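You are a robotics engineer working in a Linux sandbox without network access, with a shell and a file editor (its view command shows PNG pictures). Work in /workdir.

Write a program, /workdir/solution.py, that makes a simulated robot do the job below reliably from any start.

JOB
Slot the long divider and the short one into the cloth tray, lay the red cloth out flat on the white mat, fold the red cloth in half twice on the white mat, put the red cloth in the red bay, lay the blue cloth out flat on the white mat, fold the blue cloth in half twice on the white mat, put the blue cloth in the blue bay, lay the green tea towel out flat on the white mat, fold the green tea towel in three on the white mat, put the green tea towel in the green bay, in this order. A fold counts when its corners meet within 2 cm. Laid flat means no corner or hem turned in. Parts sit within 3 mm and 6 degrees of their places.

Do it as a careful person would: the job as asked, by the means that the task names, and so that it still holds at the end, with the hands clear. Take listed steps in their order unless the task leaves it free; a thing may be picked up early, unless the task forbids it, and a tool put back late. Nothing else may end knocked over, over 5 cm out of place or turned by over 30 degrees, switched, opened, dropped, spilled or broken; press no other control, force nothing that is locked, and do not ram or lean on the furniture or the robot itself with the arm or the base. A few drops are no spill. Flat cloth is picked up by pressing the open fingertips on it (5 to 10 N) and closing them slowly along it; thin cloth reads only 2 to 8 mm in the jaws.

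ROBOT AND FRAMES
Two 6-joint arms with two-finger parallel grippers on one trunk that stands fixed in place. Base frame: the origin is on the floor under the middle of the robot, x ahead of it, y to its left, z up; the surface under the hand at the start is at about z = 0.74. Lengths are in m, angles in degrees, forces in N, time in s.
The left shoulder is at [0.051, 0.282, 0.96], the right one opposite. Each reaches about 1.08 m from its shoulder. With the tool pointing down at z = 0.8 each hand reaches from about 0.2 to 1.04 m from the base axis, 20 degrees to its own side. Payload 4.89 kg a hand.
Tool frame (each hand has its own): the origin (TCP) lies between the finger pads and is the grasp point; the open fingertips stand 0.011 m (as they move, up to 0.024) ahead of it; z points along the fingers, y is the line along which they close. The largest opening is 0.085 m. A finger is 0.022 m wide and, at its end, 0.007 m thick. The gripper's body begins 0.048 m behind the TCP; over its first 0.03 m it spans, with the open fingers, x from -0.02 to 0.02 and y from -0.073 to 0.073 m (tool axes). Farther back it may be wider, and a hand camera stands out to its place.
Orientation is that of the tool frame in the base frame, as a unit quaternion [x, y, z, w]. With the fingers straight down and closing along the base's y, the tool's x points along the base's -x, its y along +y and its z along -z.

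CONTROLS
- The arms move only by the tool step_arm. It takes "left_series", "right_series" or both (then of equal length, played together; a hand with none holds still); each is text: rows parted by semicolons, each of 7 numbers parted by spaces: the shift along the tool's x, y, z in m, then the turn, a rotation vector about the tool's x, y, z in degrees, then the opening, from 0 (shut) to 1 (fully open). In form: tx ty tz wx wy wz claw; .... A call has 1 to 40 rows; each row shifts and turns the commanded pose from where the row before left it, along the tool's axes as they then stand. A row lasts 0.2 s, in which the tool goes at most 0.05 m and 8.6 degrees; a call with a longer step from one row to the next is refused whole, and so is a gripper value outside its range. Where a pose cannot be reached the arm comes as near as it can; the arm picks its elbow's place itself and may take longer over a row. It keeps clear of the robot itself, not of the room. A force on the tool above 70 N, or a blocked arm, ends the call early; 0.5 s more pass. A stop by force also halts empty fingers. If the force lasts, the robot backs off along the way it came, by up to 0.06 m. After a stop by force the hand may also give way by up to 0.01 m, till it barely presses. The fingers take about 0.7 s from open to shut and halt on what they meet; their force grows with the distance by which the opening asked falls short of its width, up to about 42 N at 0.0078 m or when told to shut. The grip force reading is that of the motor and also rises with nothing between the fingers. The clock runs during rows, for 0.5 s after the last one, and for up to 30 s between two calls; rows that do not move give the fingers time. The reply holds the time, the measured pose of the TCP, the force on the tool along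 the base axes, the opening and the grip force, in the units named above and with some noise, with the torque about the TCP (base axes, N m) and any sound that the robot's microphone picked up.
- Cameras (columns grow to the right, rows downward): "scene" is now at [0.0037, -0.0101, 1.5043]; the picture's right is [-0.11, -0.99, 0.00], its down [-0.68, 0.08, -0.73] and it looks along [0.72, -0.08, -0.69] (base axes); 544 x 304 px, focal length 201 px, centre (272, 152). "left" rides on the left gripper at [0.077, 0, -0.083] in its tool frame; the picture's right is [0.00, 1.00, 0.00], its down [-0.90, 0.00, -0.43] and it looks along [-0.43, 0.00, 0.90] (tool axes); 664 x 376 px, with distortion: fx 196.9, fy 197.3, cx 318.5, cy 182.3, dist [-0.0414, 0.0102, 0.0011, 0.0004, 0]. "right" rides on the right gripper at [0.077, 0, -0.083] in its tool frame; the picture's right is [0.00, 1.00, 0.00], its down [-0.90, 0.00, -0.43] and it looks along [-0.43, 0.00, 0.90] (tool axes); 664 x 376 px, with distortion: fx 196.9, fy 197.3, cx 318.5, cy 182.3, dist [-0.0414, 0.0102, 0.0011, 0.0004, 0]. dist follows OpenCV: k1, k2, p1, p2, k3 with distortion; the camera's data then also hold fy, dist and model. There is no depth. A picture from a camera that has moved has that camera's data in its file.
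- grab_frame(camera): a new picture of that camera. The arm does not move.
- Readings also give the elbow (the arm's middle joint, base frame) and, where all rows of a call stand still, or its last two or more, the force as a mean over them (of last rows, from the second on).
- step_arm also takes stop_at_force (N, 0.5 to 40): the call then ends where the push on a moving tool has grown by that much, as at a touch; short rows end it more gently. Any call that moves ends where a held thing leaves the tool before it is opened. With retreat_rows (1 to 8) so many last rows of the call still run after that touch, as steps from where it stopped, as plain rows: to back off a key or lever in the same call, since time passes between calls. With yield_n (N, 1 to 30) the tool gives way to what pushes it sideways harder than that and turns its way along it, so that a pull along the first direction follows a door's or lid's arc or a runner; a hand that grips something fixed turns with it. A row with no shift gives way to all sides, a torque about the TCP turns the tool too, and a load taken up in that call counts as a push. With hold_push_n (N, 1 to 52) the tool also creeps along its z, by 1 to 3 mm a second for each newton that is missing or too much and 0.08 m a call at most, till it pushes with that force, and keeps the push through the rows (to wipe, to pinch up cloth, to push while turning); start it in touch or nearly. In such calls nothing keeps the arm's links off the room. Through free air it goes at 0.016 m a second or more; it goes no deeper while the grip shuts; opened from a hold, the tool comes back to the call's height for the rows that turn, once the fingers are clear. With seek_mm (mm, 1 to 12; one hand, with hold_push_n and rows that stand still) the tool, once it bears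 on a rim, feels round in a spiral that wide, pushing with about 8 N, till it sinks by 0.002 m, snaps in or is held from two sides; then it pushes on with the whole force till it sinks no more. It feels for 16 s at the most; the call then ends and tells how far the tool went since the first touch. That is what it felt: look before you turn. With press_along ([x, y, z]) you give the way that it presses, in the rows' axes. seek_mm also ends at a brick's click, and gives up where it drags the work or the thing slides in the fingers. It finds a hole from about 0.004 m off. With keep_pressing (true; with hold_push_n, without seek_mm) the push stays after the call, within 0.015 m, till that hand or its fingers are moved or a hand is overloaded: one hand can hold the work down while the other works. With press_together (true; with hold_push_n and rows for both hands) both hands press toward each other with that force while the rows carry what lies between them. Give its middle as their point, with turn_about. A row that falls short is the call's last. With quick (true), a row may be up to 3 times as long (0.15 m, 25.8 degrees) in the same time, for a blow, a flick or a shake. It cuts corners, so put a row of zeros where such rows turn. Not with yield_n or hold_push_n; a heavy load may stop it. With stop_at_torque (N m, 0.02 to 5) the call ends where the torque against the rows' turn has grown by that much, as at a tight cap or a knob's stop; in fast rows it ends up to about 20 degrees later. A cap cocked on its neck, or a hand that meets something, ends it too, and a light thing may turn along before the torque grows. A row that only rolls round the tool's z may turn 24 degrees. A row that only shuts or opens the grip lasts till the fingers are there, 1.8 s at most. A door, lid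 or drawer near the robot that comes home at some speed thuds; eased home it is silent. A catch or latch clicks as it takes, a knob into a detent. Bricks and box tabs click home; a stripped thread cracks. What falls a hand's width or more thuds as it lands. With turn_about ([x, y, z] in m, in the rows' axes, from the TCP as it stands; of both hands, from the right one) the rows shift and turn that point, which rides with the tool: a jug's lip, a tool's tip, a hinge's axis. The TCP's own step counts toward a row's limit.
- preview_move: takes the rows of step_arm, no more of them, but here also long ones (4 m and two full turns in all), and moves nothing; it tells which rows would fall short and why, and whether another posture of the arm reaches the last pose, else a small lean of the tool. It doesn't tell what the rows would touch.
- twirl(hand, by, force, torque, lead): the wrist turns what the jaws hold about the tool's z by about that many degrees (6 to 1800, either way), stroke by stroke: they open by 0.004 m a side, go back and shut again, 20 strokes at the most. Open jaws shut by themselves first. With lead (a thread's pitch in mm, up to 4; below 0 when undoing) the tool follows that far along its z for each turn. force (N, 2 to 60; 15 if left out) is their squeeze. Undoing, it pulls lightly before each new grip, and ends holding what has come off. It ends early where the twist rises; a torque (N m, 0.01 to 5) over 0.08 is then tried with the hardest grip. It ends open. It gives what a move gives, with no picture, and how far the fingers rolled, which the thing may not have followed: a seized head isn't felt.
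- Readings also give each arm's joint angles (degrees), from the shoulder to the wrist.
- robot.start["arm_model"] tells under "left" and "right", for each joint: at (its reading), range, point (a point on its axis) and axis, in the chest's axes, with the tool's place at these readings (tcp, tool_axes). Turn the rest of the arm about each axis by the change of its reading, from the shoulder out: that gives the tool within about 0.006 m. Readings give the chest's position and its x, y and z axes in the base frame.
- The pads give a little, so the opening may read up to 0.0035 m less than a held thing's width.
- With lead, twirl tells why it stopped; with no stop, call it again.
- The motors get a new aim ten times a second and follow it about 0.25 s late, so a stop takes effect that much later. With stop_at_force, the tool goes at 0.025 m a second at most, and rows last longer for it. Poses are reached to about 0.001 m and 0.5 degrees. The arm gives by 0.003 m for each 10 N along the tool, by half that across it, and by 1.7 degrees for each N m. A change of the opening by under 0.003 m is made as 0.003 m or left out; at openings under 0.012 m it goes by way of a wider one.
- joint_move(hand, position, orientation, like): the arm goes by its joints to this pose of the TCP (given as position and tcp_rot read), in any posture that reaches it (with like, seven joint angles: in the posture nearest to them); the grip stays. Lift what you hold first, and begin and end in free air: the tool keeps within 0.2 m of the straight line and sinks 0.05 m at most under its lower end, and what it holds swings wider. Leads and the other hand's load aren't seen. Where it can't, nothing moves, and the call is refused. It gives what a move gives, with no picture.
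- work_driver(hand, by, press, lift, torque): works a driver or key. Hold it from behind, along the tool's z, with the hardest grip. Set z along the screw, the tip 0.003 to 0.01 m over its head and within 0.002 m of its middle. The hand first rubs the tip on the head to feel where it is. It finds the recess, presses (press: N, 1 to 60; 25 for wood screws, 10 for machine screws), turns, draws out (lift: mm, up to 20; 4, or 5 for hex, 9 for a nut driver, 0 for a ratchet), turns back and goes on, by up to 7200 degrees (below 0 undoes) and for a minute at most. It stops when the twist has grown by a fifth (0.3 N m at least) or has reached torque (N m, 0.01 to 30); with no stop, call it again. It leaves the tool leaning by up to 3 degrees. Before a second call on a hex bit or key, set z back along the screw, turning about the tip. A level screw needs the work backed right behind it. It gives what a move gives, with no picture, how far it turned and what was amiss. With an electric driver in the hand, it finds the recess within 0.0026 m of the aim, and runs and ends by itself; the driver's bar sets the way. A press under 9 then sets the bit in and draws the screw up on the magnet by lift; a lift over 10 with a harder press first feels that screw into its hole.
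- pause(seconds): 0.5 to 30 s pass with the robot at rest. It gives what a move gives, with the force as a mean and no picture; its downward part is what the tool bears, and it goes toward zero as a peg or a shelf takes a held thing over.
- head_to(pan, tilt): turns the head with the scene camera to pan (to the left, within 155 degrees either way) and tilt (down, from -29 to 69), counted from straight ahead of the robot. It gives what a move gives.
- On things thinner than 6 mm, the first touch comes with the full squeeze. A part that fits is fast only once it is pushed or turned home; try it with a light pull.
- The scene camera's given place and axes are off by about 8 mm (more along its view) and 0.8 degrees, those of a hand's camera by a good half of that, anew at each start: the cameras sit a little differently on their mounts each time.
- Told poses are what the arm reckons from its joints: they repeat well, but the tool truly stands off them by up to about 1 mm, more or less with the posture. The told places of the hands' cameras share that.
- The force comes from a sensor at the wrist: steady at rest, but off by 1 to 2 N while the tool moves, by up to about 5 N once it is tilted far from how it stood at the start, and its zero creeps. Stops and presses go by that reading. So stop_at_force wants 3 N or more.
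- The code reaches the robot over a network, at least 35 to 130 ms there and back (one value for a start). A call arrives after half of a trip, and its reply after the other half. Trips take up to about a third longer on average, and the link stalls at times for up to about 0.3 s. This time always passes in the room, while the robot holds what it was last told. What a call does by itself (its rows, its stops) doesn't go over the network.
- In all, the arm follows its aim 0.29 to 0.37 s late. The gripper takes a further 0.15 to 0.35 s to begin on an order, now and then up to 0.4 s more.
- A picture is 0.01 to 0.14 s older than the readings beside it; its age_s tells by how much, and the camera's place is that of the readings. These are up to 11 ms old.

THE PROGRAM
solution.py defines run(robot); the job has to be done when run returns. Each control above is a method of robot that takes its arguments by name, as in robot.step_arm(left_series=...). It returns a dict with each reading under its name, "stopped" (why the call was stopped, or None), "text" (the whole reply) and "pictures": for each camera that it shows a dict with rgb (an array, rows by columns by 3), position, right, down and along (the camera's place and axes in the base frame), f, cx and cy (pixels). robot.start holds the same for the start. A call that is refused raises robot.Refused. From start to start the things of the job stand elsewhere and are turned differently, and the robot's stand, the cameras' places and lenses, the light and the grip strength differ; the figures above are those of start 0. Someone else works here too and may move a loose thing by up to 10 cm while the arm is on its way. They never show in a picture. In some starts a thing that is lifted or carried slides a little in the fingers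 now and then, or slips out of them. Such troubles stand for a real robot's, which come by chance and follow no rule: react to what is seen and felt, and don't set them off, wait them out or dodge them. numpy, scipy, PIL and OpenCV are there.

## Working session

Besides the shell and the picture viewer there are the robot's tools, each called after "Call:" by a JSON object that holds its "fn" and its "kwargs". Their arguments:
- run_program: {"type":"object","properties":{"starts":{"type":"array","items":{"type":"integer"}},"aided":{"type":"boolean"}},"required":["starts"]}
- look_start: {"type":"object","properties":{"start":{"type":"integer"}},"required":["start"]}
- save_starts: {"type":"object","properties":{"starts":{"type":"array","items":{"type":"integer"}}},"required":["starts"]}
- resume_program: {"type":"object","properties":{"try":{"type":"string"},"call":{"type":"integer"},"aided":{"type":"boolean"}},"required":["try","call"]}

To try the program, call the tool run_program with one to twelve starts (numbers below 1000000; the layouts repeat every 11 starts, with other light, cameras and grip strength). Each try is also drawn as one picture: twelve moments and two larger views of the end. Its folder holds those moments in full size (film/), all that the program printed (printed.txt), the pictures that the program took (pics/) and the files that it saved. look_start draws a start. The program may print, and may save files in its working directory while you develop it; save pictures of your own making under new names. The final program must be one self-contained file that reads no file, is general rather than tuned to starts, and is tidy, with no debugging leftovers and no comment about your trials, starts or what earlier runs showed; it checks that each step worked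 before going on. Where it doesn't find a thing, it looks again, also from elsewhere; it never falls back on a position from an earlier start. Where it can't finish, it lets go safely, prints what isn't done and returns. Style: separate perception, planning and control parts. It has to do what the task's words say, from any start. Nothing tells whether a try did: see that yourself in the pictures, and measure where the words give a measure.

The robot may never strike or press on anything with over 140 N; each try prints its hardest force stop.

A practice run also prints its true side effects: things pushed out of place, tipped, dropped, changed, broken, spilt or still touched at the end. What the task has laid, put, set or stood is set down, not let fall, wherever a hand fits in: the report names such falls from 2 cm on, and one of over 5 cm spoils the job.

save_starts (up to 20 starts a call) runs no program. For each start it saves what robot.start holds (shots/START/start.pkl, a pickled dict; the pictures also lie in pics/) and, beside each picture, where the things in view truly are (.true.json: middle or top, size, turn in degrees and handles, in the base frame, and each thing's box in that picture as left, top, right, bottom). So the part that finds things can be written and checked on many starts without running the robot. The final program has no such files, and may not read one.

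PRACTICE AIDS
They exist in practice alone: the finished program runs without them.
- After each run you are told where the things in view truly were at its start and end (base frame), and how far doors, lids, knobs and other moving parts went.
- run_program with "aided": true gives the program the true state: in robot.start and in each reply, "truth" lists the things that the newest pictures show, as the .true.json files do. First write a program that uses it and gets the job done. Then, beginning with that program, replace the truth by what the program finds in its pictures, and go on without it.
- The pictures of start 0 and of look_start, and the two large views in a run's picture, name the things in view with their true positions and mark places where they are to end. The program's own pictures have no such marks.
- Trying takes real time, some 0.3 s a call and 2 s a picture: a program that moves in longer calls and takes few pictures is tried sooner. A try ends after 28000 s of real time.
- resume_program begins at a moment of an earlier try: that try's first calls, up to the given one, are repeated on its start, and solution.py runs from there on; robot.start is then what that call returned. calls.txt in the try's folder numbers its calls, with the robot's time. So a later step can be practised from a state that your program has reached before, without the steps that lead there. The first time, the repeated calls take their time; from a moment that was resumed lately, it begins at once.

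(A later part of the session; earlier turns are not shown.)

```bash
cd /workdir; cat dev/p5_cloth.py
```

```text
PIN_PRESS, COMB_PIN_PRESS, COMB_PRESS, SLIDE_PRESS = 14.0, 8.0, -3.0, 6.0      # below 0 the fingertips stay off the table
THICKEST = 0.02                                                                 # what reads more in the jaws is no cloth
# What so many layers read in the jaws: with less, one has been missed, and with more, a hem is rolled up.
READINGS = {1: (0.0011, 0.0028), 2: (0.0022, 0.0034), 3: (0.00285, 0.0048), 4: (0.0034, 0.0056)}


class ClothHands:
    """What the hands do with cloth: pinch it, take it along a course, comb it and slide it."""

    def __init__(self, hands, mover):
        self.hands, self.mover = hands, mover

    def holding(self, sides, least=0.0006, most=THICKEST):
        return all(least < self.hands.opening(side) < most for side in sides)

    def close_along(self, spots, push, pinch, outward):
        """The rows with which hands that touch the cloth press on it and close along it.

        The press is eased before the last squeeze, which could otherwise drive the cloth into the mat.
        """
        rows, claws = {}, np.linspace(pinch.claw, 0.1, max(3, int(pinch.claw / 0.08)))
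        for side, pose in spots.items():
            sway = 0.0013 * unit(pose.R[:, 0] * [1, 1, 0])
            rises = np.diff(finger_reach(claws)) * abs(pose.R[2, 2])
            closing = [(at_height(-outward * pinch.slide / len(rises), rise), claw) for rise, claw in zip(rises, claws[1:])]
            closing += [(0 * UP, 0.1)] * 2
            rows[side] = [((push[side] - pinch.press) / ARM_STIFFNESS * UP, pinch.claw), (0 * UP, pinch.claw)]
            rows[side] += [(shift + sway * (-1) ** k, claw) for k, (shift, claw) in enumerate(closing)]
            rows[side] += [((pinch.press - 0.5) / ARM_STIFFNESS * UP - sway * (len(closing) % 2), 0.0), (0 * UP, 0.0)]
        return rows

    def pinch(self, move, pin=None):
        """Pinches up the hold of a move, while another hand may press down at pin; True if each hand then holds cloth."""
        spots, pinch = move.rig.spots, move.hold.pinch
        push = self.mover.touch({**spots, **(pin or {})}, pinch.claw)
        for side in pin or ():
            self.hands.nudge({side: [((push[side] - PIN_PRESS) / ARM_STIFFNESS * UP, pinch.claw)]})
        self.hands.nudge(self.close_along(spots, push, pinch, move.hold.outward))
        return self.holding(spots)

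    def let_go(self, sides, claw=0.6):
        away = {side: self.hands.pose(side).backed(0.06) for side in sides}
        self.hands.move(claws(sides, claw), dict(rows=1), away)

    def follow(self, path, speed):
        """Takes the hands along a path; goes on with one hand if the other loses its hold. False if both have."""
        hands, first = self.hands, next(iter(path[0]))
        for _ in range(3):
            stopped = hands.move(*[dict(poses, speed=speed) for poses in path])
            if not any(self.holding([side]) for side in path[0]):
                return False
            if not stopped:
                break
            path = path[nearest_leg([poses[first].p for poses in path], hands.pose(first).p):]
        return True

    def stretch(self, move, widest):
        """Draws the hands apart till the hem between them is taut; returns the Rig as it then is."""
        hands = self.hands
        taut = hands.move(dict(widest.poses(move.course.rise[-1]), speed=0.02), stop_at_force=3)
        return move.rig.widened(length((hands.pose("left").p - hands.pose("right").p)[:2]) - 0.004 * bool(taut))

    def lift_and_lay(self, move, widest):
        """Lifts a cloth, stretches it and lays it down; returns the Outcome."""
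        hands, rig, course = self.hands, move.rig, move.course
        pinched, outcome = self.pinch(move), Outcome()
        if pinched and self.follow(rig.path(course.rise), course.speed):
            outcome.snagged = min(hands.force(side)[2] for side in rig.spots) < -12
            outcome.layered = max(hands.opening(side) for side in rig.spots) > ONE_PLY
            if widest.span > rig.span + 0.004 and self.holding(rig.spots):
                rig = self.stretch(move, widest)
            self.follow(rig.path(course.fall) or move.rig.path(course.fall), 0.15)
            outcome.set_down = tuple(hands.pose(side).p[:2] for side in rig.spots)
        outcome.snagged |= pinched and not self.holding(rig.spots)
        self.let_go(rig.spots)
        return outcome

    def part(self, move, pin):
        """Takes a cloth along a course while the other hand presses down at pin."""
        if self.pinch(move, pin):
            self.follow(move.rig.path(move.course.rise + move.course.fall), 0.12)
        self.let_go([*move.rig.spots, *pin], 0.4)

    def scoop(self, move, layers, surplus):
        """Shuts the jaws on an end that juts out over the table's edge; returns whether they read its layers, or at most surplus more."""
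        hands, sides = self.hands, list(move.approach[0])
        if len(sides) == 1:
            self.mover.rest(other_side(*sides))
        self.mover.go(move.approach[0], **claws(sides, SCOOP_CLAW))
        hands.move(*move.approach[1:-1], dict(move.approach[-1], speed=0.1), dict(rows=1))
        if any(length(hands.pose(side).p - pose.p) > 0.004 for side, pose in move.approach[-1].items()):
            return False
        narrowed, stroked, shut = move.stroke
        legs = [dict(poses, speed=0.05) for poses in move.scoop] + [dict(narrowed, **claws(sides, STROKE_CLAW), rows=6)]
        for side in sides[::-1] if length(stroked["right"].p - narrowed["right"].p) > 0.001 else ():     # one holds, the other strokes
            legs += [{side + "_claw": STROKE_CLAW, other_side(side) + "_claw": 0.0}, dict(rows=6), {side: stroked[side], "speed": 0.03}, {}]
        hands.move(*legs, dict(shut, **claws(sides, 0.0), rows=2), dict(rows=4))
        return self.holding(sides, READINGS[layers][0], READINGS[layers][1] + surplus)

    def take_end(self, move, layers, surplus):
        """Scoops up an end and carries it to where its landing begins; False if it was not well caught or has slipped out."""
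        hands, sides = self.hands, list(move.approach[0])
        if not self.scoop(move, layers, surplus):
            hands.move(claws(sides, SLIP_CLAW), {side: hands.pose(side).shifted([-0.04, 0, 0]) for side in sides}, move.approach[0])
        elif self.follow(move.course, 0.12):
            return True
        else:
            hands.move(claws(sides, SLIP_CLAW), {side: hands.pose(side).raised(0.06) for side in sides})
        return False

    def land(self, move):
        """Lays the end that is held down and slips the fingers off it."""
        self.follow(move.landing, 0.12)
        self.hands.move(dict(rows=1), claws(move.slip[0], SLIP_CLAW), dict(rows=1), dict(move.slip[0], speed=0.07), move.slip[1])

    def comb(self, comb):
        hands, push = self.hands, self.mover.touch(comb.spots, COMB_CLAW)
        count, rows = int(length(comb.stroke) / 0.008), {}
        for side in comb.spots:
            press, stroke = (COMB_PRESS, comb.stroke) if side == comb.sweeper else (COMB_PIN_PRESS, 0 * UP)
            rows[side] = [(shift, COMB_CLAW) for shift in [(push[side] - press) / ARM_STIFFNESS * UP, 0 * UP] + [stroke / count] * count]
        hands.nudge(rows, stop_at_force=25)
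        hands.move({side: hands.pose(side).backed(0.06) for side in comb.spots})

    def slide(self, slide):
        hands, sides = self.hands, list(slide.path[0])
        self.mover.touch(slide.path[0], 1.0)
        legs = [{side: Pose(at_height(pose.p, hands.pose(side).p[2]), pose.R) for side, pose in poses.items()} for poses in slide.path[1:]]
        hands.move(*[dict(poses, speed=0.1) for poses in legs], dict(rows=1), hold_push_n=SLIDE_PRESS)
        hands.move({side: hands.pose(side).raised(0.06) for side in sides})

    def fish(self, side, above, goal):
        """Feels down from a pose for cloth at an unknown height, pinches it up and lowers it at goal."""
        hands = self.hands
        self.mover.rest(other_side(side))
        self.mover.go({side: above}, **{side + "_claw": STACK_PINCH.claw})
        hands.move({side: above.raised(TABLE_Z - above.p[2])}, stop_at_force=4)
        hands.nudge(self.close_along({side: above}, {side: 4.0}, STACK_PINCH, np.zeros(2)))
        if self.holding([side]):
            way = [above.raised(0.2), goal.raised(above.p[2] + 0.2 - goal.p[2]), goal]
            self.follow([{side: self.mover.reach.lean(side, pose) or pose} for pose in way], 0.12)
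        self.let_go([side], STACK_PINCH.claw)


ROUNDS = 70     # how often a cloth is looked at and handled to spread it before it is given up


class ClothHandler:
    """Spreads, folds and stows the cloths, looking after each step at what came of it."""

    def __init__(self, hands, mover, bench, tray):
        self.hands, self.mover, self.bench, self.tray = hands, mover, bench, tray
        self.reach, self.work = mover.reach, ClothHands(hands, mover)
        self.planner, self.edge = ClothPlanner(self.reach, bench), EdgePlanner(self.reach, bench)
        self.chance = np.random.default_rng(0)
        self.waiting = list(CLOTHS)     # the cloths that are not yet in their bays
        self.expected = None            # where the cloth in work should lie
        self.pictures = []
        self.rounds = 0
        self.leeway = 0.0               # added to the tolerances of folds; it grows each time a cloth is begun anew

    def view(self, at):
        """Takes a picture with each hand from over this place."""
        goal = {}
        for side, aside in zip(SIDES, (0.135, -0.135)):
            for pull in (0.0, 0.06, 0.12, 0.2):
                place = at + [0, aside] + pull * unit(self.reach.arms[side].base[:2] - at)
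                goal[side] = self.reach.lean(side, Pose(at_height(place, self.bench.mat_z + 0.29), tool_down(0)))
                if goal[side] and length(yaw_and_tilt(goal[side].R)[1]) < 25:
                    break
        self.mover.go({s: pose or self.reach.rest_pose(s) for s, pose in goal.items()}, settle=True, left_claw=1, right_claw=1)
        self.pictures = [self.hands.look(side) for side in SIDES]

    def height_of(self, layers):
        return self.bench.mat_z + 0.002 + LAYER * layers

    def outline_of(self, cloth, near, layers=1):
        """The outline of a cloth outside the tray in the newest pictures, or None."""
        to_tray = self.tray.pose.inverse()
        return find_outline(self.pictures, cloth.colour, near, self.height_of(layers),
                            lambda points: abs(to_tray @ points)[..., :2].max(axis=-1) < TRAY_HALF + 0.003)

    def find(self, cloth, layers=1):
        """The outline of a cloth, looked for where it is expected, then round the mat, and at last in the tray."""
        places = [self.bench.mat + shift for shift in ([0, 0.32], [0, 0], [0, 0.5], [0.18, 0.15])]
        for at in places if self.expected is None else [self.expected] + places:
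            for _ in range(3):
                self.view(at)
                outline = self.outline_of(cloth, at, layers)
                if outline is None or (outline.whole and length(outline.centre - at) < 0.13):
                    break
                at = np.maximum(outline.centre, [self.bench.edge_x + 0.08, -np.inf])
            if outline:
                self.expected = np.maximum(outline.centre, [self.bench.edge_x + 0.08, -np.inf])
                return outline
        self.fetch_from_tray(cloth)
        raise Setback(f"the {cloth.name} was not found")

    def in_the_way(self, cloth, outline, other):
        """Whether another cloth lies where this one is worked, or touches it and so may be caught in it."""
        inside = abs(self.bench.local(other.points) - self.bench.local(self.planner.place_for(cloth))) < np.flip(cloth.size) / 2
        touching = min(length(point - outline.nearest(point)) for point in other.points[::4]) < 0.008
        return touching or inside.all(axis=1).any()

    def make_room(self, cloth, outline, others):
        """Takes another cloth that is in the way off to the left; returns whether there was one."""
        for name, other in others.items():
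            park = self.bench.mat + [-0.04, 0.33 if name == self.waiting[1].name and len(others) > 1 else 0.44]
            plan = self.in_the_way(cloth, outline, other) and self.planner.parting(outline, other, park)
            if plan:
                self.work.part(*plan)
                return True
        return False

    def spread(self, cloth):
        """Lays a cloth out flat on the mat; returns its outline."""
        spreading, partings = Spreading(self.planner, cloth, self.chance), 0
        while self.rounds < ROUNDS:
            self.rounds += 1
            outline = self.find(cloth)
            others = {c.name: seen for c in self.waiting if c is not cloth and (seen := self.outline_of(c, outline.centre))}
            if spreading.set_down and self.make_room(cloth, outline, others):
                partings += 1
                if partings > 3:
                    raise Impasse(f"the {cloth.name} is caught in another cloth and does not come free")
                continue
            step = spreading.next_step(outline, [self.tray, *others.values()])
            if step is None:
                return outline
            if isinstance(step, Comb):
                self.work.comb(step)
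                continue
            if isinstance(step, Slide):
                self.work.slide(step)
            elif isinstance(step, Turnover):
                self.turn_over(cloth, outline, step.facing)
            else:
                outcome = self.work.lift_and_lay(step, self.planner.widest(step, cloth.size[0] - 0.02))
                spreading.lifted(step, outcome)
                if not outcome.set_down:
                    continue
                partings = 0
            self.expected = self.planner.place_for(cloth)
        raise Setback(f"the {cloth.name} does not come to lie flat")

    def draw_in(self, cloth, outline, shape):
        """Slides a cloth that hangs over the table's edge back on to the mat; returns its outline."""
        if outline.points[:, 0].min() < self.bench.edge_x:
            corners = outline.quad()
            if slide := self.planner.sliding(outline.centre, corners, [Step(outline.centre + [0.06, 0], 0.0)], shape.layers):
                self.work.slide(slide)
                self.expected = slide.end
                return self.find(cloth, shape.layers)
        return outline

    def present(self, cloth, outline, shape, facing, more=0.0, beyond=0.0):
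        """Slides a cloth till the side that faces this way juts out over the table's edge; returns its corners or None."""
        corners, area, jut = facing_first(outline.quad(), facing), outline.area, shape.jut + more
        depths = side_lengths(corners)[[3, 1]]
        for attempt in range(5):
            if abs(self.bench.edge_x - corners[:2, 0] - jut).max() < 0.002 * (1 + min(shape.layers, 3)) + 0.0007 * attempt:
                return as_scooped(self.pictures, cloth.colour, corners, self.height_of(shape.layers))
            slide = self.planner.presenting(corners, shape, jut, beyond * (attempt == 0))
            if slide is None:
                break
            self.work.slide(slide)
            self.expected = slide.end
            outline = self.find(cloth, shape.layers)
            if abs(outline.area / area - 0.98) > 0.1:
                break
            corners = undrooped(outline.quad(), depths)
        return None

    def turn_over(self, cloth, outline, facing):
        """Takes a cloth by the faces of one hem and lays it out anew."""
        corners = self.present(cloth, outline, cloth.flat, facing, 0.004)
        move = corners is not None and self.edge.turning_over(corners, self.planner.place_for(cloth))
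        if move and self.work.take_end(move, 1, 0.01):
            self.work.land(move)

    def drifts(self, cloth, corners, layers):
        """How far the far corners, left and right, have been pulled along in a fold; each hand looks at the one before it."""
        self.hands.wait(0.5)
        return np.array([corner_near([self.hands.look(side)], cloth.colour, corners, k, self.height_of(layers), beside_shut_jaws)
                         - corners[k] for side, k in zip(SIDES, (3, 2))])

    def fold_once(self, cloth, outline, before, fold):
        """Makes one fold in a cloth that has the shape before; returns its outline."""
        facing = end_to_fold(outline) if fold.facing is None else heading(fold.facing)
        for attempt in range(4):
            corners = self.present(cloth, outline, before, facing, 0.0015 * attempt, 0.03 * (attempt % 2))
            move = corners is not None and self.edge.folding_over(corners, fold.bare, STROKE * (before.layers == 1))
            if not move:
                break
            if self.work.take_end(move, before.layers, self.leeway + 0.0007 * attempt):
                self.work.land(move if fold.bare > 0.05 else self.edge.following(move, self.drifts(cloth, corners, before.layers)))
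            self.expected = corners[2:].mean(axis=0) - [(0.12 + fold.bare) / 2, 0]
            outline = self.draw_in(cloth, self.find(cloth, fold.shape.layers), before)
            if fold.shape.fits(outline, self.leeway):
                return outline
            if not before.fits(outline, self.leeway + 0.004):
                break
            facing = heading(0 if fold.facing is None and attempt == 1 else 180)
        raise Setback(f"a fold of the {cloth.name} went amiss")

    def fold(self, cloth, outline):
        """Folds a flat cloth; a square's four corners come to lie far right. Returns its outline."""
        shape = cloth.flat
        for fold in cloth.folds:
            outline, shape = self.fold_once(cloth, outline, shape, fold), fold.shape
        return outline

    def look_into_bay(self, cloth):
        """The outline of what lies of a cloth in and round its bay, seen from straight above, or None."""
        bay = self.tray.bay(cloth.colour)
        self.pictures = self.mover.look_at("right", bay.p, [0, 20, -20, 45, -45], distance=0.3, steepness=88)
        return self.pictures and find_outline(self.pictures, cloth.colour, bay.p, bay.p[2] + 0.006)

    def fetch_from_tray(self, cloth):
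        """Takes a cloth that lies in or on the tray back to the mat."""
        self.mover.rest("left")
        outline = self.look_into_bay(cloth)
        if outline and outline.area > 1.6 * np.prod(LABEL_SIZE):
            above = self.planner.over_tray(outline, self.tray.pose)
            if above is None:
                raise Impasse(f"the {cloth.name} lies badly in the tray and cannot be reached")
            self.expected = self.bench.mat
            self.work.fish("right", above, Pose(at_height(self.bench.mat, self.bench.mat_z + 0.06), above.R))

    def stow(self, cloth, outline):
        """Puts a folded cloth into its bay; a square is held near its corners, so that these stay together."""
        facing, aside, draws = (heading(0), 0.025, {0: 0.008, -90: 0.008}) if cloth.square else (heading(-90), 0.0, {90: 0.065, -90: 0.022})
        shape = cloth.folded
        for attempt in range(4):
            corners = self.present(cloth, outline, shape, facing, 0.004 * attempt)
            if corners is None:
                break
            self.mover.rest("left")
            self.tray.look([c.colour for c in self.waiting])
            move = self.edge.into_bay(corners, aside, self.tray.bay(cloth.colour), draws)
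            if move is None:
                raise Setback(f"the {cloth.colour} bay is out of reach")
            if self.work.take_end(move, shape.layers, self.leeway + 0.0015 * attempt):
                self.work.land(move)
                stowed = self.look_into_bay(cloth)
                if stowed and lies_in_bay(stowed, cloth, self.tray.bay(cloth.colour), self.leeway):
                    return
                self.fetch_from_tray(cloth)
                break
            outline, facing = self.draw_in(cloth, self.find(cloth, shape.layers), shape), heading(180)
            if not shape.fits(outline, self.leeway + 0.004):
                break
        raise Setback(f"the {cloth.name} did not come to lie folded in its bay")

    def put_away(self, cloth):
        """Spreads, folds and stows one cloth, beginning anew where a step goes amiss."""
        self.expected, self.rounds, troubles = None, 0, []
        while self.rounds < ROUNDS and len(troubles) < 10:
            self.leeway = min(0.001 * len(troubles), 0.005)
            try:
                self.stow(cloth, self.fold(cloth, self.spread(cloth)))
                return self.waiting.remove(cloth)
            except Impasse:
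                raise
            except Setback as setback:
                troubles.append(setback)
                self.regroup()
        raise troubles[-1]

    def regroup(self):
        low = [side for side in SIDES if self.hands.pose(side).p[2] < TABLE_Z + 0.12 or self.hands.claw[side] < 0.1]
        if low:
            self.work.let_go(low)
```

```bash
cd /workdir; cat dev/p4c_parts.py dev/p6_job.py
```

```text
class Tray:
    """Keeps track of where the loose tray stands."""

    def __init__(self, mover, bench):
        self.mover = mover
        self.pose = Pose(at_height(bench.mat + turn(UP, bench.yaw)[:2, :2] @ [0.03, -0.37], TABLE_Z), turn(UP, bench.yaw))

    def bay(self, colour):
        return self.pose @ Pose(at_height(BAYS[colour], 0.0), np.eye(3))

    def nearest(self, xy):
        """The place within the tray's walls that is nearest to this one."""
        return (self.pose @ np.clip(self.pose.inverse() @ at_height(xy, TABLE_Z), -TRAY_HALF, TRAY_HALF))[:2]

    def look(self, colours, bearings=(-35, 40)):
        """Updates the pose from the labels of these colours; returns the pictures."""
        pictures = []
        for yaw, distance in [(yaw, 0.24) for yaw in bearings] + [(0, 0.36), (70, 0.3), (-70, 0.3)]:
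            pictures += self.mover.look_at("right", self.pose.p, [yaw, yaw - 15, yaw + 15], distance=distance, steepness=72)
            pose = len(pictures) >= len(bearings) and find_tray(pictures, self.pose, colours)
            if pose:
                self.pose = pose
                return pictures
        raise Setback("the tray was not found")


class DividerHandler:
    """Finds the dividers, picks them up, passes them to the right hand and slots them into the tray."""

    def __init__(self, hands, mover, bench, tray):
        self.hands, self.mover, self.bench, self.tray = hands, mover, bench, tray
        self.reach = mover.reach
        self.planner = DividerPlanner(self.reach, bench)
        self.grip = None            # how the divider in work is held
        self.last_seen = {}         # where each divider was when a hand last had it
        self.pictures = []          # the newest close pictures of a divider that is in no hand
        self.draws = 0              # how often a lying divider has been drawn aside; -1 after a grip on it has failed

    def look_at_face(self, side, pose, askew=0.0, **how):
        facing = wrap(bearing(pose.R[:, 0]) + 90, 180)
        return self.mover.look_at(side, pose.p, [facing + askew + k for k in (0, 15, -15, 30, -30, 50, -50)], **how)

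    def search(self, divider, middle, lying):
        """The pose of a divider near a place, seen first from afar and then from close by, or None."""
        side = SIDES[bool(lying and middle[1] < self.bench.mat[1] + 0.05)]
        self.mover.rest(other_side(side))
        pictures = [p for yaw in (-25, 20) for p in self.mover.look_at(side, middle, [yaw, yaw - 20, yaw + 20], distance=0.4,
                                                                       steepness=65 if lying else 50)]
        tried = []
        for rough, _ in pictures and find_divider(pictures, divider, middle, 0.25, lying):
            if all(length((rough.p - place)[:2]) > 0.05 for place in tried):
                tried.append(rough.p)
                close = self.look_at_face(side, rough, 20, steepness=42) + self.look_at_face(side, rough, -20, steepness=80 if lying else 66)
                for pose, sure in close and find_divider(close, divider, rough.p, 0.12, lying):
                    if sure and 0.58 < pose.p[0] < 1.2 and abs(pose.p[1] - self.bench.mat[1]) < 0.52:
                        self.pictures = close
                        return ribs_down(close, divider, pose) if lying else pose
        return None

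    def locate(self, divider):
        """The pose of a divider that is in no hand."""
        places = [(self.bench.mat + shift, False) for shift in ([0.27, 0.25], [0.24, 0.33], [0.3, 0.1], [0.05, 0.0])]
        if divider.name in self.last_seen:
            near = self.last_seen[divider.name][:2]
            if length(near - self.tray.pose.p[:2]) < TRAY_HALF and self.seated(divider):
                return self.tray.pose @ divider.seat
            places = [(near + shift, lying) for shift in ([0, 0], [0.04, 0.08]) for lying in (False, True)] + places[:1]
        for middle, lying in places:
            pose = self.search(divider, at_height(middle, TABLE_Z), lying)
            if pose:
                return pose
        raise Setback(f"the {divider.name} was not found")

    def has_hold(self, grip):
        low, high = (0.04, 0.055) if grip.on_edges else (0.0008, 0.006)
        return low < self.hands.opening(grip.side) < high

    def held_pose(self):
        return self.hands.pose(self.grip.side) @ self.grip.tool.inverse()

    def check_hold(self, divider):
        self.last_seen[divider.name] = self.held_pose().p
        if not self.has_hold(self.grip):
            raise Setback(f"the {self.grip.side} hand does not hold the {divider.name}")

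    def close_on(self, divider, grip, seen, held):
        """Brings the open fingers over the top edge of a divider that is seen at one pose and shuts them for holding it at another."""
        hands, side, tool = self.hands, grip.side, held @ grip.tool
        claw = side + "_claw"
        self.mover.go({side: tool.backed(0.07)}, settle=True, **{claw: 1.0})
        if not top_edge_shows(hands.look(side), divider, seen):
            raise Setback(f"the {divider.name} is no longer where it was")
        hands.move({claw: 0.36}, {side: tool.backed(0.034)}, dict(rows=2))
        if hands.move({side: tool.backed(-0.002)}, stop_at_force=5):
            hands.move({side: tool.backed(0.07)})
            raise Setback(f"the fingers met something on their way to the {divider.name}")
        hands.move({side: tool, claw: 0.15, "rows": 5}, dict(rows=3))
        hands.move({claw: 0.0})

    def carry(self, divider, tools, speed=0.14):
        stopped = self.hands.move(*[{self.grip.side: tool, "speed": speed} for tool in tools], dict(rows=2))
        self.check_hold(divider)
        if stopped:
            raise Setback(f"carrying the {divider.name} was cut short: {stopped}")

    def measure(self, divider):
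        """Corrects the grip by what the other hand's camera sees."""
        grip, pose, pictures = self.grip, self.held_pose(), []
        spread = [0.01, 0.005, 0, 5, 0, 6] if grip.on_edges else [0.01, 0, 0.01, 0, 6, 0]
        for askew in (0, 25, -25, 50, -50):
            pictures += self.look_at_face(other_side(grip.side), pose, askew, distance=0.2, steepness=75 if grip.on_edges else 45)
            self.check_hold(divider)
            seen, agree = fit_pose(pictures[-2:], [divider.panel], pose, spread, (0.03, 0.012, 0.006, 0.003, 0.002))
            if np.fmax(agree[1], agree[3]) > 0.6 and agree[2] > 0.6 and len(pictures) > grip.on_edges:
                self.grip = Grip(grip.side, seen.inverse() @ self.hands.pose(grip.side))
                return
        raise Setback(f"the {divider.name} is not to be seen in the hand")

    def pick_standing(self, divider, pose):
        in_stand = pose.p[2] > TABLE_Z + (PLATE_HEIGHT + STAND_FLOOR) / 2 and length(pose.p - self.tray.pose.p) > TRAY_HALF
        grip, poses = self.planner.pick(divider, pose, in_stand)
        self.mover.rest(other_side(grip.side))
        self.close_on(divider, grip, pose, poses[0])
        self.grip = grip
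        self.check_hold(divider)
        self.carry(divider, [pose @ grip.tool for pose in poses[1:3]], speed=0.04)
        self.carry(divider, [poses[3] @ grip.tool])

    def draw_free(self, divider, pose, is_bare):
        side, tool, shift = self.planner.draw_free(divider, pose, self.tray.pose, is_bare)
        push = self.mover.touch({side: tool}, 0.0, slack=0.006)[side]
        self.hands.nudge({side: [((push - 5) / ARM_STIFFNESS * UP, 0.0)] + [(shift / 12, 0.0)] * 12 + [(0.04 * UP, 0.0)]})
        self.draws = max(self.draws, 0) + 1

    def pick_lying(self, divider, pose):
        """Takes a lying divider by its edges; where the fingers cannot get round it, only draws it to a freer place."""
        def is_bare(places):
            return self.draws > 2 or shows_bare(self.pictures, places, divider, pose)

        self.last_seen[divider.name] = pose.p
        plan = self.draws >= 0 and self.planner.pick_lying(divider, pose, self.tray.pose, is_bare)
        if not plan:
            return self.draw_free(divider, pose, is_bare)
        (side, tool), hands, self.draws = plan, self.hands, -1
        push = self.mover.touch({side: tool}, EDGE_CLAW)[side]
        claws = np.linspace(EDGE_CLAW, PLATE_HEIGHT / MAX_OPENING, 5)
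        shifts = push / ARM_STIFFNESS / 4 * UP - np.diff(finger_reach(claws))[:, None] * tool.R[:, 2]
        hands.nudge({side: list(zip(shifts, claws[1:])) + [(0 * UP, 0.43)] * 4})
        self.grip = Grip(side, pose.inverse() @ hands.pose(side))
        self.check_hold(divider)
        self.draws = 0
        self.carry(divider, [pose @ self.grip.tool for pose in self.planner.lifted(self.grip, pose)], speed=0.06)

    def hand_over(self, divider):
        """Passes the divider to the other hand."""
        giver = self.grip.side
        self.mover.rest(other_side(giver))
        for _ in range(3):
            plan = self.planner.handover(divider, self.grip, self.held_pose())
            if plan is None:
                raise Setback(f"the {divider.name} cannot be passed on")
            way, take = plan
            self.carry(divider, way)
            expected = self.held_pose()
            self.measure(divider)
            if length(expected.p - self.held_pose().p) < 0.012:
                break
        self.close_on(divider, take, self.held_pose(), self.held_pose())
        if not self.has_hold(take):
            raise Setback(f"the {take.side} hand missed the {divider.name}")
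        self.hands.move({giver + "_claw": self.hands.opening(giver) / MAX_OPENING + 0.35}, {giver: self.hands.pose(giver).backed(0.07)})
        self.grip = take

    def feel_down(self, divider, aim):
        """Lowers the divider past the rim step by step; returns None if it is in, else the end (1 or -1; 0 for both) that met something."""
        hands, side = self.hands, self.grip.side
        for height in (0.037, 0.036):
            self.carry(divider, [aim.raised(height) @ self.grip.tool], speed=0.05)
        force, torque = hands.force(side), hands.torque(side)
        for height in (0.031, 0.029, 0.027, 0.024, 0.02):
            hands.nudge({side: [((aim.p[2] + height - self.held_pose().p[2]) * UP, 0.0)] + [(0 * UP, 0.0)] * 3})
            push, twist = (hands.force(side) - force)[2], (hands.torque(side) - torque) @ aim.R[:, 1]
            if push > 5 or abs(twist) > 0.14:
                return -np.sign(twist) * (abs(twist) > 0.03 * push)
        return None

    def insert(self, divider):
        """Brings the divider over its slots, lowers it into them, trying beside its aim where it meets the rim, and lets go."""
        hands, side = self.hands, self.grip.side
        self.mover.rest(other_side(side))
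        for _ in range(3):
            way, seat = self.planner.to_seat(divider, self.grip, self.held_pose(), self.tray.pose)
            self.carry(divider, way)
            pictures = [hands.look(side)]
            if tray_is_at(pictures[0], self.tray.pose):
                break
            self.carry(divider, [hands.pose(side).shifted([-0.04, 0.05, 0.04])])
            self.tray.pose = find_tray(pictures + [hands.look(side)], self.tray.pose, list(BAYS)) or self.tray.pose
        along = 0.0
        for aside in (0.0, 0.0, 0.0, 0.0025, 0.0025, -0.0025, -0.0025):
            aim = seat.shifted(seat.R @ [along, aside, 0])
            end = self.feel_down(divider, aim)
            if end is None:
                break
            along -= 0.0015 * end
        else:
            raise Setback(f"the {divider.name} does not find its slots")
        hands.nudge({side: [(-0.002 * UP, 0.0)] * 14}, stop_at_force=10)
        self.check_hold(divider)
        if self.held_pose().p[2] - seat.p[2] > 0.004:
            raise Setback(f"the {divider.name} sticks in its slots")
        hands.move({side + "_claw": 0.3}, {side: hands.pose(side).raised(0.08)})
        self.grip = None

    def seated(self, divider):
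        """Whether the divider is seen to stand at its seat."""
        facing = wrap(bearing((self.tray.pose @ divider.seat).R[:, 1]), 180)
        pictures = self.tray.look(list(BAYS), (-35, 40) if abs(facing) < 45 else (-70, 70))
        return stands_at(pictures, divider, self.tray.pose @ divider.seat)

    def regroup(self):
        """After a setback, lifts the hands clear; a hand that still holds the divider keeps it."""
        hands = self.hands
        self.grip = self.grip if self.grip and self.has_hold(self.grip) else None
        for side in SIDES:
            pose, keeps = hands.pose(side), self.grip and self.grip.side == side
            if not keeps:
                hands.move({side + "_claw": max(hands.claw[side], hands.opening(side) / MAX_OPENING + 0.3)}, {side: pose.backed(0.05)})
            elif self.held_pose().p[2] < CARRY_Z - 0.01:
                hands.move({side: pose.raised(CARRY_Z - self.held_pose().p[2]), "speed": 0.06})

    def show(self, divider):
        """Brings the held divider upright over the mat, where the other hand's camera sees its face."""
        pose = self.held_pose()
        if length(pose.p - self.planner.meeting) > 0.13 or abs(pose.R[0, 1]) < 0.85:
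            self.mover.rest(other_side(self.grip.side))
            self.carry(divider, self.planner.to_mat(self.grip, pose))

    def advance(self, divider):
        """Takes the next step with a divider; returns whether it is now in its slots."""
        if self.grip is None:
            pose = self.locate(divider)
            (self.pick_standing if abs(pose.R[2, 2]) > 0.8 else self.pick_lying)(divider, pose)
        elif not self.grip.suits_slotting():
            self.hand_over(divider)
        else:
            self.show(divider)
            self.measure(divider)
            if self.grip.suits_slotting():
                self.insert(divider)
                return self.seated(divider)
        return False

    def put_down(self):
        """Sets a divider that is still held down on the mat."""
        if self.grip:
            hands, side = self.hands, self.grip.side
            self.mover.rest(other_side(side))
            hands.move(*[{side: tool, "speed": 0.14} for tool in self.planner.to_mat(self.grip, self.held_pose())])
            hands.move({side: hands.pose(side).raised(TABLE_Z - CARRY_Z)}, stop_at_force=4)
            hands.move({side + "_claw": 1.0}, {side: hands.pose(side).backed(0.08)})
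            self.grip = None

    def slot(self, divider):
        """Slots one divider into the tray."""
        troubles = [f"the {divider.name} is not seen in its slots"]
        self.tray.look(list(BAYS), (0, 80, -80))
        for _ in range(30):
            try:
                if self.advance(divider):
                    return
            except Setback as setback:
                troubles.append(str(setback))
                self.regroup()
                if troubles.count(str(setback)) == 6:
                    break
        self.put_down()
        raise Setback(troubles[-1])


# ======================================================================================
# The job
# ======================================================================================

def run(robot):
    hands = Hands(robot)
    chest = np.array(robot.start["chest position"])
    mover = Mover(hands, Reach({side: ArmModel(robot.start["arm_model"][side], chest) for side in SIDES}))
    to_do = [f"slot in the {divider.name}" for divider in DIVIDERS]
    to_do += [f"lay out, fold and stow the {cloth.name}" for cloth in CLOTHS]
    try:
        bench = survey(hands, mover)
        tray = Tray(mover, bench)
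        dividers, cloths = DividerHandler(hands, mover, bench, tray), ClothHandler(hands, mover, bench, tray)
        for divider in DIVIDERS:
            dividers.slot(divider)
            to_do.pop(0)
        for cloth in CLOTHS:
            cloths.put_away(cloth)
            to_do.pop(0)
    except Setback as setback:
        print(f"Stopped because {setback}. Not done: {'; '.join(to_do)}.")
    try:
        mover.rest(*SIDES)
    except Setback as setback:
        print(f"The hands stay where they are because {setback}.")
```

```bash
cd /workdir; cat dev/p3c_moves.py
```

```text
# --- Moves with cloth ----------------------------------------------------------------

COMB_CLAW = 0.14        # fingertips that were quite shut would pick the cloth up


def nearest_leg(points, place):
    """The index of the point that comes next for something at this place on the way through the points."""
    misses = [length(place - a) + length(b - place) - length(b - a) for a, b in zip(points, points[1:])]
    return int(np.argmin(misses)) + 1 if misses and min(misses) < 0.01 else 0


@dataclass
class Step:
    """Where the hands that hold a cloth are: their middle, the fingertips' height and how far they have turned."""
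    middle: np.ndarray
    z: float
    spin: float = 0.0


@dataclass
class Course:
    """The steps up to where a cloth hangs, at what speed they are taken, and the steps down from there."""
    cost: float
    rise: list
    fall: list
    speed: float = 0.18


@dataclass
class Move:
    """A hold with the poses in which the hands pinch it and the course along which they take it."""
    hold: Hold
    rig: "Rig"
    course: Course
    cost: float


@dataclass
class Comb:
    """One hand holds a cloth down while the other one's shut fingertips sweep along the stroke, just above the table."""
    spots: dict
    sweeper: str
    stroke: np.ndarray


@dataclass
class Slide:
    """One or both hands press on a cloth with open fingers and take it through these poses, till its middle is at end."""
    path: list
    end: np.ndarray


class Rig:
    """The hands that hold a cloth, moved as one."""

    def __init__(self, reach, spots):
        self.reach, self.spots = reach, spots
        self.middle = np.mean([pose.p[:2] for pose in spots.values()], axis=0)
        self.span = 2 * length(next(iter(spots.values())).p[:2] - self.middle)

    def widened(self, span):
        return Rig(self.reach, {side: spot.shifted(at_height(unit(spot.p[:2] - self.middle) * (span - self.span) / 2, 0))
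                                for side, spot in self.spots.items()})

    def attitude(self, side, step):
        return turn(UP, step.spin) @ self.spots[side].R

    def poses(self, step):
        """The hands' poses, leant where they must be, or None if the arms cannot take them."""
        poses = {}
        for side, spot in self.spots.items():
            xy = step.middle + turn(UP, step.spin)[:2, :2] @ (spot.p[:2] - self.middle)
            pose = Pose(at_height(xy, step.z), self.attitude(side, step))
            for _ in range(2):
                pose = pose and self.reach.lean(side, Pose(at_height(xy, step.z + touch_height(pose.R)), pose.R), 0.008)
            if pose is None:
                return None
            poses[side] = pose
        return poses if len(poses) == 1 or self.reach.apart(poses) > 0.018 else None

    def path(self, steps):
        """The poses for a list of steps, or None if one cannot be taken or a wrist would overturn."""
        path, last = [], None
        for step in steps:
            poses = self.poses(step)
            if poses is None:
                return None
            rolls = np.array([self.reach.arms[s].posture(p).wrist_roll for s, p in poses.items()])
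            if last is not None and abs(rolls - last).max() > 120:
                return None
            path.append(poses)
            last = rolls
        return path


def carried(start, goal, z, spin):
    """Steps at one height from one place to another while turning."""
    count = max(2, int(abs(spin) / 20) + 1, int(length(goal - start) / 0.08) + 1)
    return [Step(start + (goal - start) * k / count, z, spin * k / count) for k in range(1, count + 1)]


class ClothPlanner:
    """Chooses how the hands pinch a hold and along which course they take it."""

    def __init__(self, reach, bench):
        self.reach, self.bench = reach, bench

    def place_for(self, cloth):
        """Where on the mat a cloth is best worked: drawn to the left where the left arm would else have far to go."""
        room = (self.bench.mat_size[1] - cloth.size[0]) / 2 - 0.008
        return self.bench.mat + np.clip(-0.15 - self.bench.mat[1], 0, room) * heading(self.bench.yaw + 90)[:2]

    def pinch_poses(self, side, place, hold):
        """(cost, pose, posture) for pinching up the ridge of a hold at one of its places, the best first."""
        found, z = [], self.bench.height_at(place)
        for skew, flip, pitch in itertools.product((0, 12, -12, 24, -24), (0, 180), (0, 10, -10, 20, -20, 30, -30, 40, -40)):
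            R = tool_down(bearing(hold.ridge) + skew + flip, pitch)
            pose = Pose(at_height(place, z + touch_height(R, hold.pinch.claw)), R)
            if self.reach.fits(side, pose) and self.reach.fits(side, pose.backed(0.05)):
                posture = self.reach.arms[side].posture(pose)
                found.append(((skew / 25) ** 2 + (pitch / 35) ** 2 + (posture.wrist_roll / 400) ** 2, pose, posture))
        return sorted(found, key=lambda option: option[0])

    def pinch_choices(self, hold, sides):
        """(cost, poses, wrist rolls) for the given hands at the places of a hold, the best first."""
        places = dict(zip(sides, hold.places))
        options = [self.pinch_poses(side, place, hold)[:36] for side, place in places.items()]
        choices = []
        for both in itertools.product(*options):
            if len(both) == 1 or gap_between(both[0][2], both[1][2]) > 0.025:
                choices.append((sum(o[0] for o in both), dict(zip(places, (o[1] for o in both))),
                                np.array([o[2].wrist_roll for o in both])))
        return sorted(choices, key=lambda choice: choice[0])

    def fit(self, hold, courses):
        """The cheapest Move along one of these courses, or None."""
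        best = None
        for sides in itertools.permutations(SIDES, len(hold.places)):
            choices = self.pinch_choices(hold, sides)
            for course in sorted(courses, key=lambda course: course.cost):
                last = course.fall[-1]
                for pinch_cost, spots, _ in [c for c in choices if abs(c[2] + last.spin).max() < 175][:2]:
                    if best and course.cost + pinch_cost >= best.cost:
                        break
                    rig = Rig(self.reach, spots)
                    path = rig.path(course.fall[::-1]) and rig.path(course.rise + course.fall)
                    if path:
                        leaning = max(p.angle_to(Pose(p.p, rig.attitude(s, last))) for s, p in path[-1].items())
                        total = course.cost + pinch_cost + (leaning / 50) ** 2
                        if best is None or total < best.cost:
                            best = Move(hold, rig, course, total)
        return best

    def widest(self, move, span):
        """The rig of a move widened as far towards this span as its course allows."""
        rigs = (move.rig.widened(trial) for trial in np.arange(span, move.rig.span, -0.025))
        return next((rig for rig in rigs if rig.path(move.course.rise[-1:] + move.course.fall)), move.rig)

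    def laying(self, hold, body, centre, draws):
        """Courses that lift a cloth, turn it and draw it down round this centre; draws gives the cost of each bearing.

        Drawn away from the robot, it is pulled up over the table's edge, which strips open what is tucked under.
        """
        bench, z, hang, both = self.bench, self.bench.mat_z, hold.drop - 0.01, len(hold.places) == 2
        top = z + hang + 0.03
        over = np.array([np.clip(body[0], bench.edge_x + 0.08, bench.mat[0]), body[1]])
        over = (over + hold.middle) / 2 if over[0] < hold.middle[0] else over
        rise = [Step(hold.middle + (over - hold.middle) * k ** 2, z + (top - z) * k) for k in (0.15, 0.4, 0.7, 1.0)]
        for (draw, cost), aside in itertools.product(draws.items(), (0.0, 0.04)):
            spin, ahead = wrap(bench.yaw + draw - bearing(hold.outward)), heading(bench.yaw + draw)[:2]
            stripped = both and abs(draw) <= 30
            end = centre + [0, aside] + ahead * (hold.drop / 2 - 0.018)
            start = end - ahead * ((end[0] - bench.edge_x + 0.06) / ahead[0] if stripped else hang + 0.07 * both)
            tray_side = min(start[1], end[1]) - 0.12 * abs(ahead[0])
            start, end = (place + [0, max(0.0, bench.mat[1] - 0.17 - tray_side)] for place in (start, end))
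            down, run, knee = (0.07, 0.15, 0.08) if stripped else (-0.012, 0.03 + 0.07 * both, 0.028)
            fall = [Step(start, z + hang - down, spin)]
            fall += [Step(place, height, spin) for place, height in zip(np.linspace(start + ahead * run, end - 0.04 * ahead, 4),
                                                                        np.linspace(z + hang - knee, z + 0.022, 4))]
            if abs(spin) < 150 or not both:
                yield Course(cost + 10 * aside + (spin / 150) ** 2, rise,
                             carried(over, start, top, spin) + fall + [Step(end, z + 0.009, spin)])

    def tugging(self, hold, body, centre, draws):
        """Courses that first drag a cloth level off the table's edge, which frees it where it is caught in the mat."""
        for far in (0.27, 0.21, 0.15):
            off = np.array([self.bench.edge_x - far, hold.middle[1]])
            drag = carried(hold.middle, off, self.bench.mat_z + 0.008, 0.0)
            for course in self.laying(replace(hold, places=(off,)), body, centre, draws):
                yield Course(course.cost + 10 * (0.27 - far), drag + course.rise, course.fall, 0.08)

    def pressing_poses(self, side, place, yaws, tilts):
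        """(cost, pose, posture) for nearly shut fingertips on a place, the best first; yaws gives the cost of each bearing."""
        found = []
        for (yaw, cost), tilt in itertools.product(yaws.items(), tilts):
            R = tilted(yaw, tilt)
            pose = Pose(at_height(place, self.bench.height_at(place) + touch_height(R, COMB_CLAW)), R)
            if self.reach.fits(side, pose) and self.reach.fits(side, pose.backed(0.05)):
                posture = self.reach.arms[side].posture(pose)
                found.append((cost + (length(tilt) / 25) ** 2 + (posture.wrist_roll / 300) ** 2, pose, posture))
        return sorted(found, key=lambda option: option[0])[:24]

    def combing(self, outline, flaw):
        """The Comb that sweeps outwards over a flaw, or None."""
        out, options = flaw.outward, []
        start = flaw.at - max(flaw.depth + 0.03, 0.07 * (flaw.kind == "hem")) * out
        stroke = at_height(np.maximum(flaw.at + (flaw.depth + 0.012) * out, [0, self.bench.mat[1] - 0.18]) - start, 0)
        across = {bearing(out) + flip + skew: (skew / 40) ** 2 for flip in (90, -90) for skew in (0, 20, -20, 45, -45)}
        for (pinner, sweeper), away in itertools.product(itertools.permutations(SIDES), (0.16, 0.13, 0.1)):
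            if outline.covers(start - (away + 0.015) * out):
                far = {side: unit(start - self.reach.arms[side].base[:2]) for side in SIDES}
                pins = self.pressing_poses(pinner, start - away * out, dict.fromkeys(range(0, 360, 45), 0.0),
                                           [0 * out, 18 * out, 30 * out, 20 * far[pinner], 35 * far[pinner]])
                sweeps = self.pressing_poses(sweeper, start, across, [0 * out, -15 * out, 15 * far[sweeper], 30 * far[sweeper]])
                options += [(0.4 * pin[0] + sweep[0], {pinner: pin[1], sweeper: sweep[1]}, sweeper) for sweep in sweeps
                            if self.reach.fits(sweeper, sweep[1].shifted(stroke))
                            for pin in pins if gap_between(pin[2], sweep[2]) > 0.025]
        for _, spots, sweeper in sorted(options, key=lambda option: option[0])[:200]:
            swept = [{**spots, sweeper: spots[sweeper].shifted(share * stroke)} for share in (0.5, 1.0)]
            if all(self.reach.apart(poses) > 0.025 for poses in swept + [{s: pose.backed(0.06) for s, pose in swept[1].items()}]):
                return Comb(spots, sweeper, stroke)
        return None

    def tracks(self, side, steps, offset, attitudes):
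        """(cost, poses, postures) for each attitude in which a hand can go through the steps, offset from their middle."""
        for cost, R in attitudes:
            poses = [Pose(at_height(step.middle, step.z + touch_height(R, 1.0)) + turn(UP, step.spin) @ offset, turn(UP, step.spin) @ R)
                     for step in steps]
            if all(self.reach.fits(side, pose) for pose in poses):
                postures = [self.reach.arms[side].posture(pose) for pose in poses]
                rolls = np.array([posture.wrist_roll for posture in postures])
                if abs(np.diff(rolls)).max() < 120:
                    yield cost + abs(rolls).max() / 600 + length((poses[0].p - self.reach.arms[side].base)[:2]), poses, postures

    def sliding(self, place, corners, steps, layers=1, along=None):
        """The Slide from a place through the steps, or None. The fingers open along the cloth or this bearing;
        a long cloth takes a hand on each half."""
        sizes, z = side_lengths(corners), self.bench.height_at(place) + LAYER * (layers - 1)
        steps = [Step(step.middle, z, step.spin) for step in [Step(place, z)] + steps]
        either = along is None and np.ptp(sizes) < 0.05
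        along = long_bearing(corners) if along is None else along
        if sizes.max() < 0.29:
            attitudes = [(abs(skew) / 20, tool_down(along + yaw + skew))
                         for yaw in ((90, -90, 0, 180) if either else (90, -90)) for skew in (0, 15, -15)]
            options = [(cost, {side: poses}) for side in SIDES for cost, poses, _ in self.tracks(side, steps, 0 * UP, attitudes)]
        else:
            attitudes = [((wrap(yaw, 180) / 100) ** 2 + (pitch / 35) ** 2, tool_down(along + yaw, pitch))
                         for yaw in range(0, 360, 30) for pitch in (0, 15, -15, 30, -30)]
            options = [(left[0] + right[0], {"left": left[1], "right": right[1]})
                       for offset in np.outer((0.1, -0.1), heading(along))
                       for left, right in itertools.product(self.tracks("left", steps, offset, attitudes),
                                                            self.tracks("right", steps, -offset, attitudes))
                       if all(gap_between(*both) > 0.025 for both in zip(left[2][::-1], right[2][::-1]))]
        if not options:
            return None
        _, tracks = min(options, key=lambda option: option[0])
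        return Slide([dict(zip(tracks, poses)) for poses in zip(*tracks.values())], steps[-1].middle)

    def askew(self, corners, cloth):
        """The least turn that squares a cloth with the mat, its long side along the mat's."""
        return wrap(self.bench.yaw + 90 - long_bearing(corners), 90 if cloth.square else 180)

    def free_of_tray(self, corners, place):
        """The place, drawn to the left till a cloth can turn there."""
        return np.maximum(place, [0, self.bench.mat[1] - 0.17 + length(corners[2] - corners[0]) / 2])

    def shifting(self, corners, centre, spin):
        """The Slide that takes a cloth to this centre while turning it, or None."""
        middle = corners.mean(axis=0)
        if abs(spin) < 25:
            return self.sliding(middle, corners, carried(middle, centre, 0.0, spin))
        free = self.free_of_tray(corners, centre)
        return self.sliding(middle, corners, carried(middle, free, 0.0, spin - np.clip(spin, -20, 20)) + [Step(centre, 0.0, spin)])

    def overhanging(self, corners, cloth, flaw):
        """The Slide that takes a flaw out over the table's edge and back, or None; only a square cloth bears turning."""
        bench, middle = self.bench, corners.mean(axis=0)
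        facing = wrap(bench.yaw + 180 - bearing(flaw.outward))
        spin = np.sign(facing) * max(0.0, abs(facing) - 20 * (flaw.kind == "corner")) * cloth.square
        if abs(facing - spin) > 60:
            return None
        place, spun = middle - 0.025 * flaw.outward, turn(UP, spin)[:2, :2]
        inside = bench.mat + [0.02, 0] + spun @ (place - middle)
        tip = spun @ (flaw.at - flaw.depth * flaw.outward - place)
        outside = np.array([max(bench.edge_x - 0.035 - tip[0], bench.edge_x + 0.055), inside[1]])
        last = spin + self.askew((corners - middle) @ spun.T, cloth)
        home = self.place_for(cloth) + turn(UP, last)[:2, :2] @ (place - middle)
        steps = carried(place, inside, 0.0, spin) + [Step(outside, 0.0, spin), Step(inside, 0.0, spin), Step(home, 0.0, last)]
        return self.sliding(place, corners, steps)

    def presenting(self, corners, shape, jut, beyond):
        """The Slide that brings the first side of a cloth out over the table's edge by jut, or None.

        It may first go beyond that, so that a hem which has rolled under on the way falls open.
        """
        middle, half = corners.mean(axis=0), (corners[1] - corners[0]) / 2
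        outward = corners[0] + half - middle
        least = wrap(self.bench.yaw + 180 - bearing(outward * length(outward) - left_of(half) * length(half)))
        back = 0.022 * shape.lopsided
        place, slides = middle - back * unit(outward), []
        goal = np.array([self.bench.edge_x - jut + length(outward) + back, middle[1]])
        if abs(least) > 45:
            goal = self.free_of_tray(corners, goal + [0, np.clip(-0.05 - middle[1], -0.04, 0.055) * (shape.layers == 2)])
        for spin in [least] + [least - 360 * np.sign(least)] * int(abs(least) > 135):
            turned = np.array([max(goal[0] + 0.035, place[0] - 0.03), goal[1]])
            steps = carried(place, turned, 0.0, spin - np.clip(spin, -25, 25)) if abs(spin) > 25 else []
            steps += [Step(goal - [beyond, 0], 0.0, spin)] * bool(beyond) + [Step(goal, 0.0, spin)]
            slides.append(self.sliding(place, corners, steps, shape.layers + shape.lopsided, bearing(half) if shape.lopsided else None))
        return next(filter(None, slides), None)

    def parting(self, outline, other, park):
        """(Move, pin) for one hand to take another cloth off towards park while the other holds this one down, or None."""
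        bench, grips, pins = self.bench, other.inner(0.02), outline.inner(0.018)
        gaps = np.array([length(place - outline.nearest(place)) for place in grips])
        place = grips[np.argmin(abs(gaps - 0.045) + 0.1 * np.linalg.norm(grips - outline.centre, axis=1))]
        away = unit(park - outline.nearest(place))
        goal = place + away * max(0.13, (park - place) @ away)
        hold = Hold("corner", (place,), -away, 0.1, CORNER_PINCH)
        course = Course(0.0, [Step(place + 0.06 * away, bench.mat_z + 0.06)],
                        carried(place + 0.06 * away, goal, bench.mat_z + 0.14, 0.0) + [Step(goal, bench.mat_z + 0.045)])
        for apart, side in itertools.product((0.13, 0.16, 0.2), SIDES):
            pin = pins[np.argmin(abs(np.linalg.norm(pins - place, axis=1) - apart) + 0.3 * (pins - place) @ away)]
            holding = self.pressing_poses(other_side(side), pin, dict.fromkeys(range(0, 360, 45), 0.0), [0 * away, 20 * away])
            for (_, spot, posture), (_, pose, held) in itertools.product(self.pinch_poses(side, place, hold)[:20], holding):
                rig = Rig(self.reach, {side: spot})
                path = gap_between(posture, held) > 0.025 and rig.path(course.rise + course.fall)
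                if path and all(self.reach.apart({**poses, other_side(side): pose}) > 0.02 for poses in path):
                    return Move(hold, rig, course, 0.0), {other_side(side): pose}
        return None

    def over_tray(self, outline, tray):
        """A pose of the right hand over that part of a cloth on the tray which lies farthest from walls and dividers, or None."""
        places = outline.inner(0.02)
        x, y, _ = (tray.inverse() @ np.c_[places, np.zeros(len(places))]).T
        free = np.minimum.reduce([abs(x), abs(np.maximum(abs(x), abs(y)) - TRAY_HALF), np.where(x < 0, abs(y), 1.0)])
        place = at_height(places[np.argmax(free)], tray.p[2] + 0.1)
        poses = [Pose(place, tilted(yaw, tilt)) for tilt in ((0, 0), (0, -12), (12, -12), (12, -24)) for yaw in (0, 45, -45, 90, -90)]
        return next((pose for pose in poses if all(self.reach.fits("right", pose.raised(up)) for up in (0.0, -0.08))), None)
```

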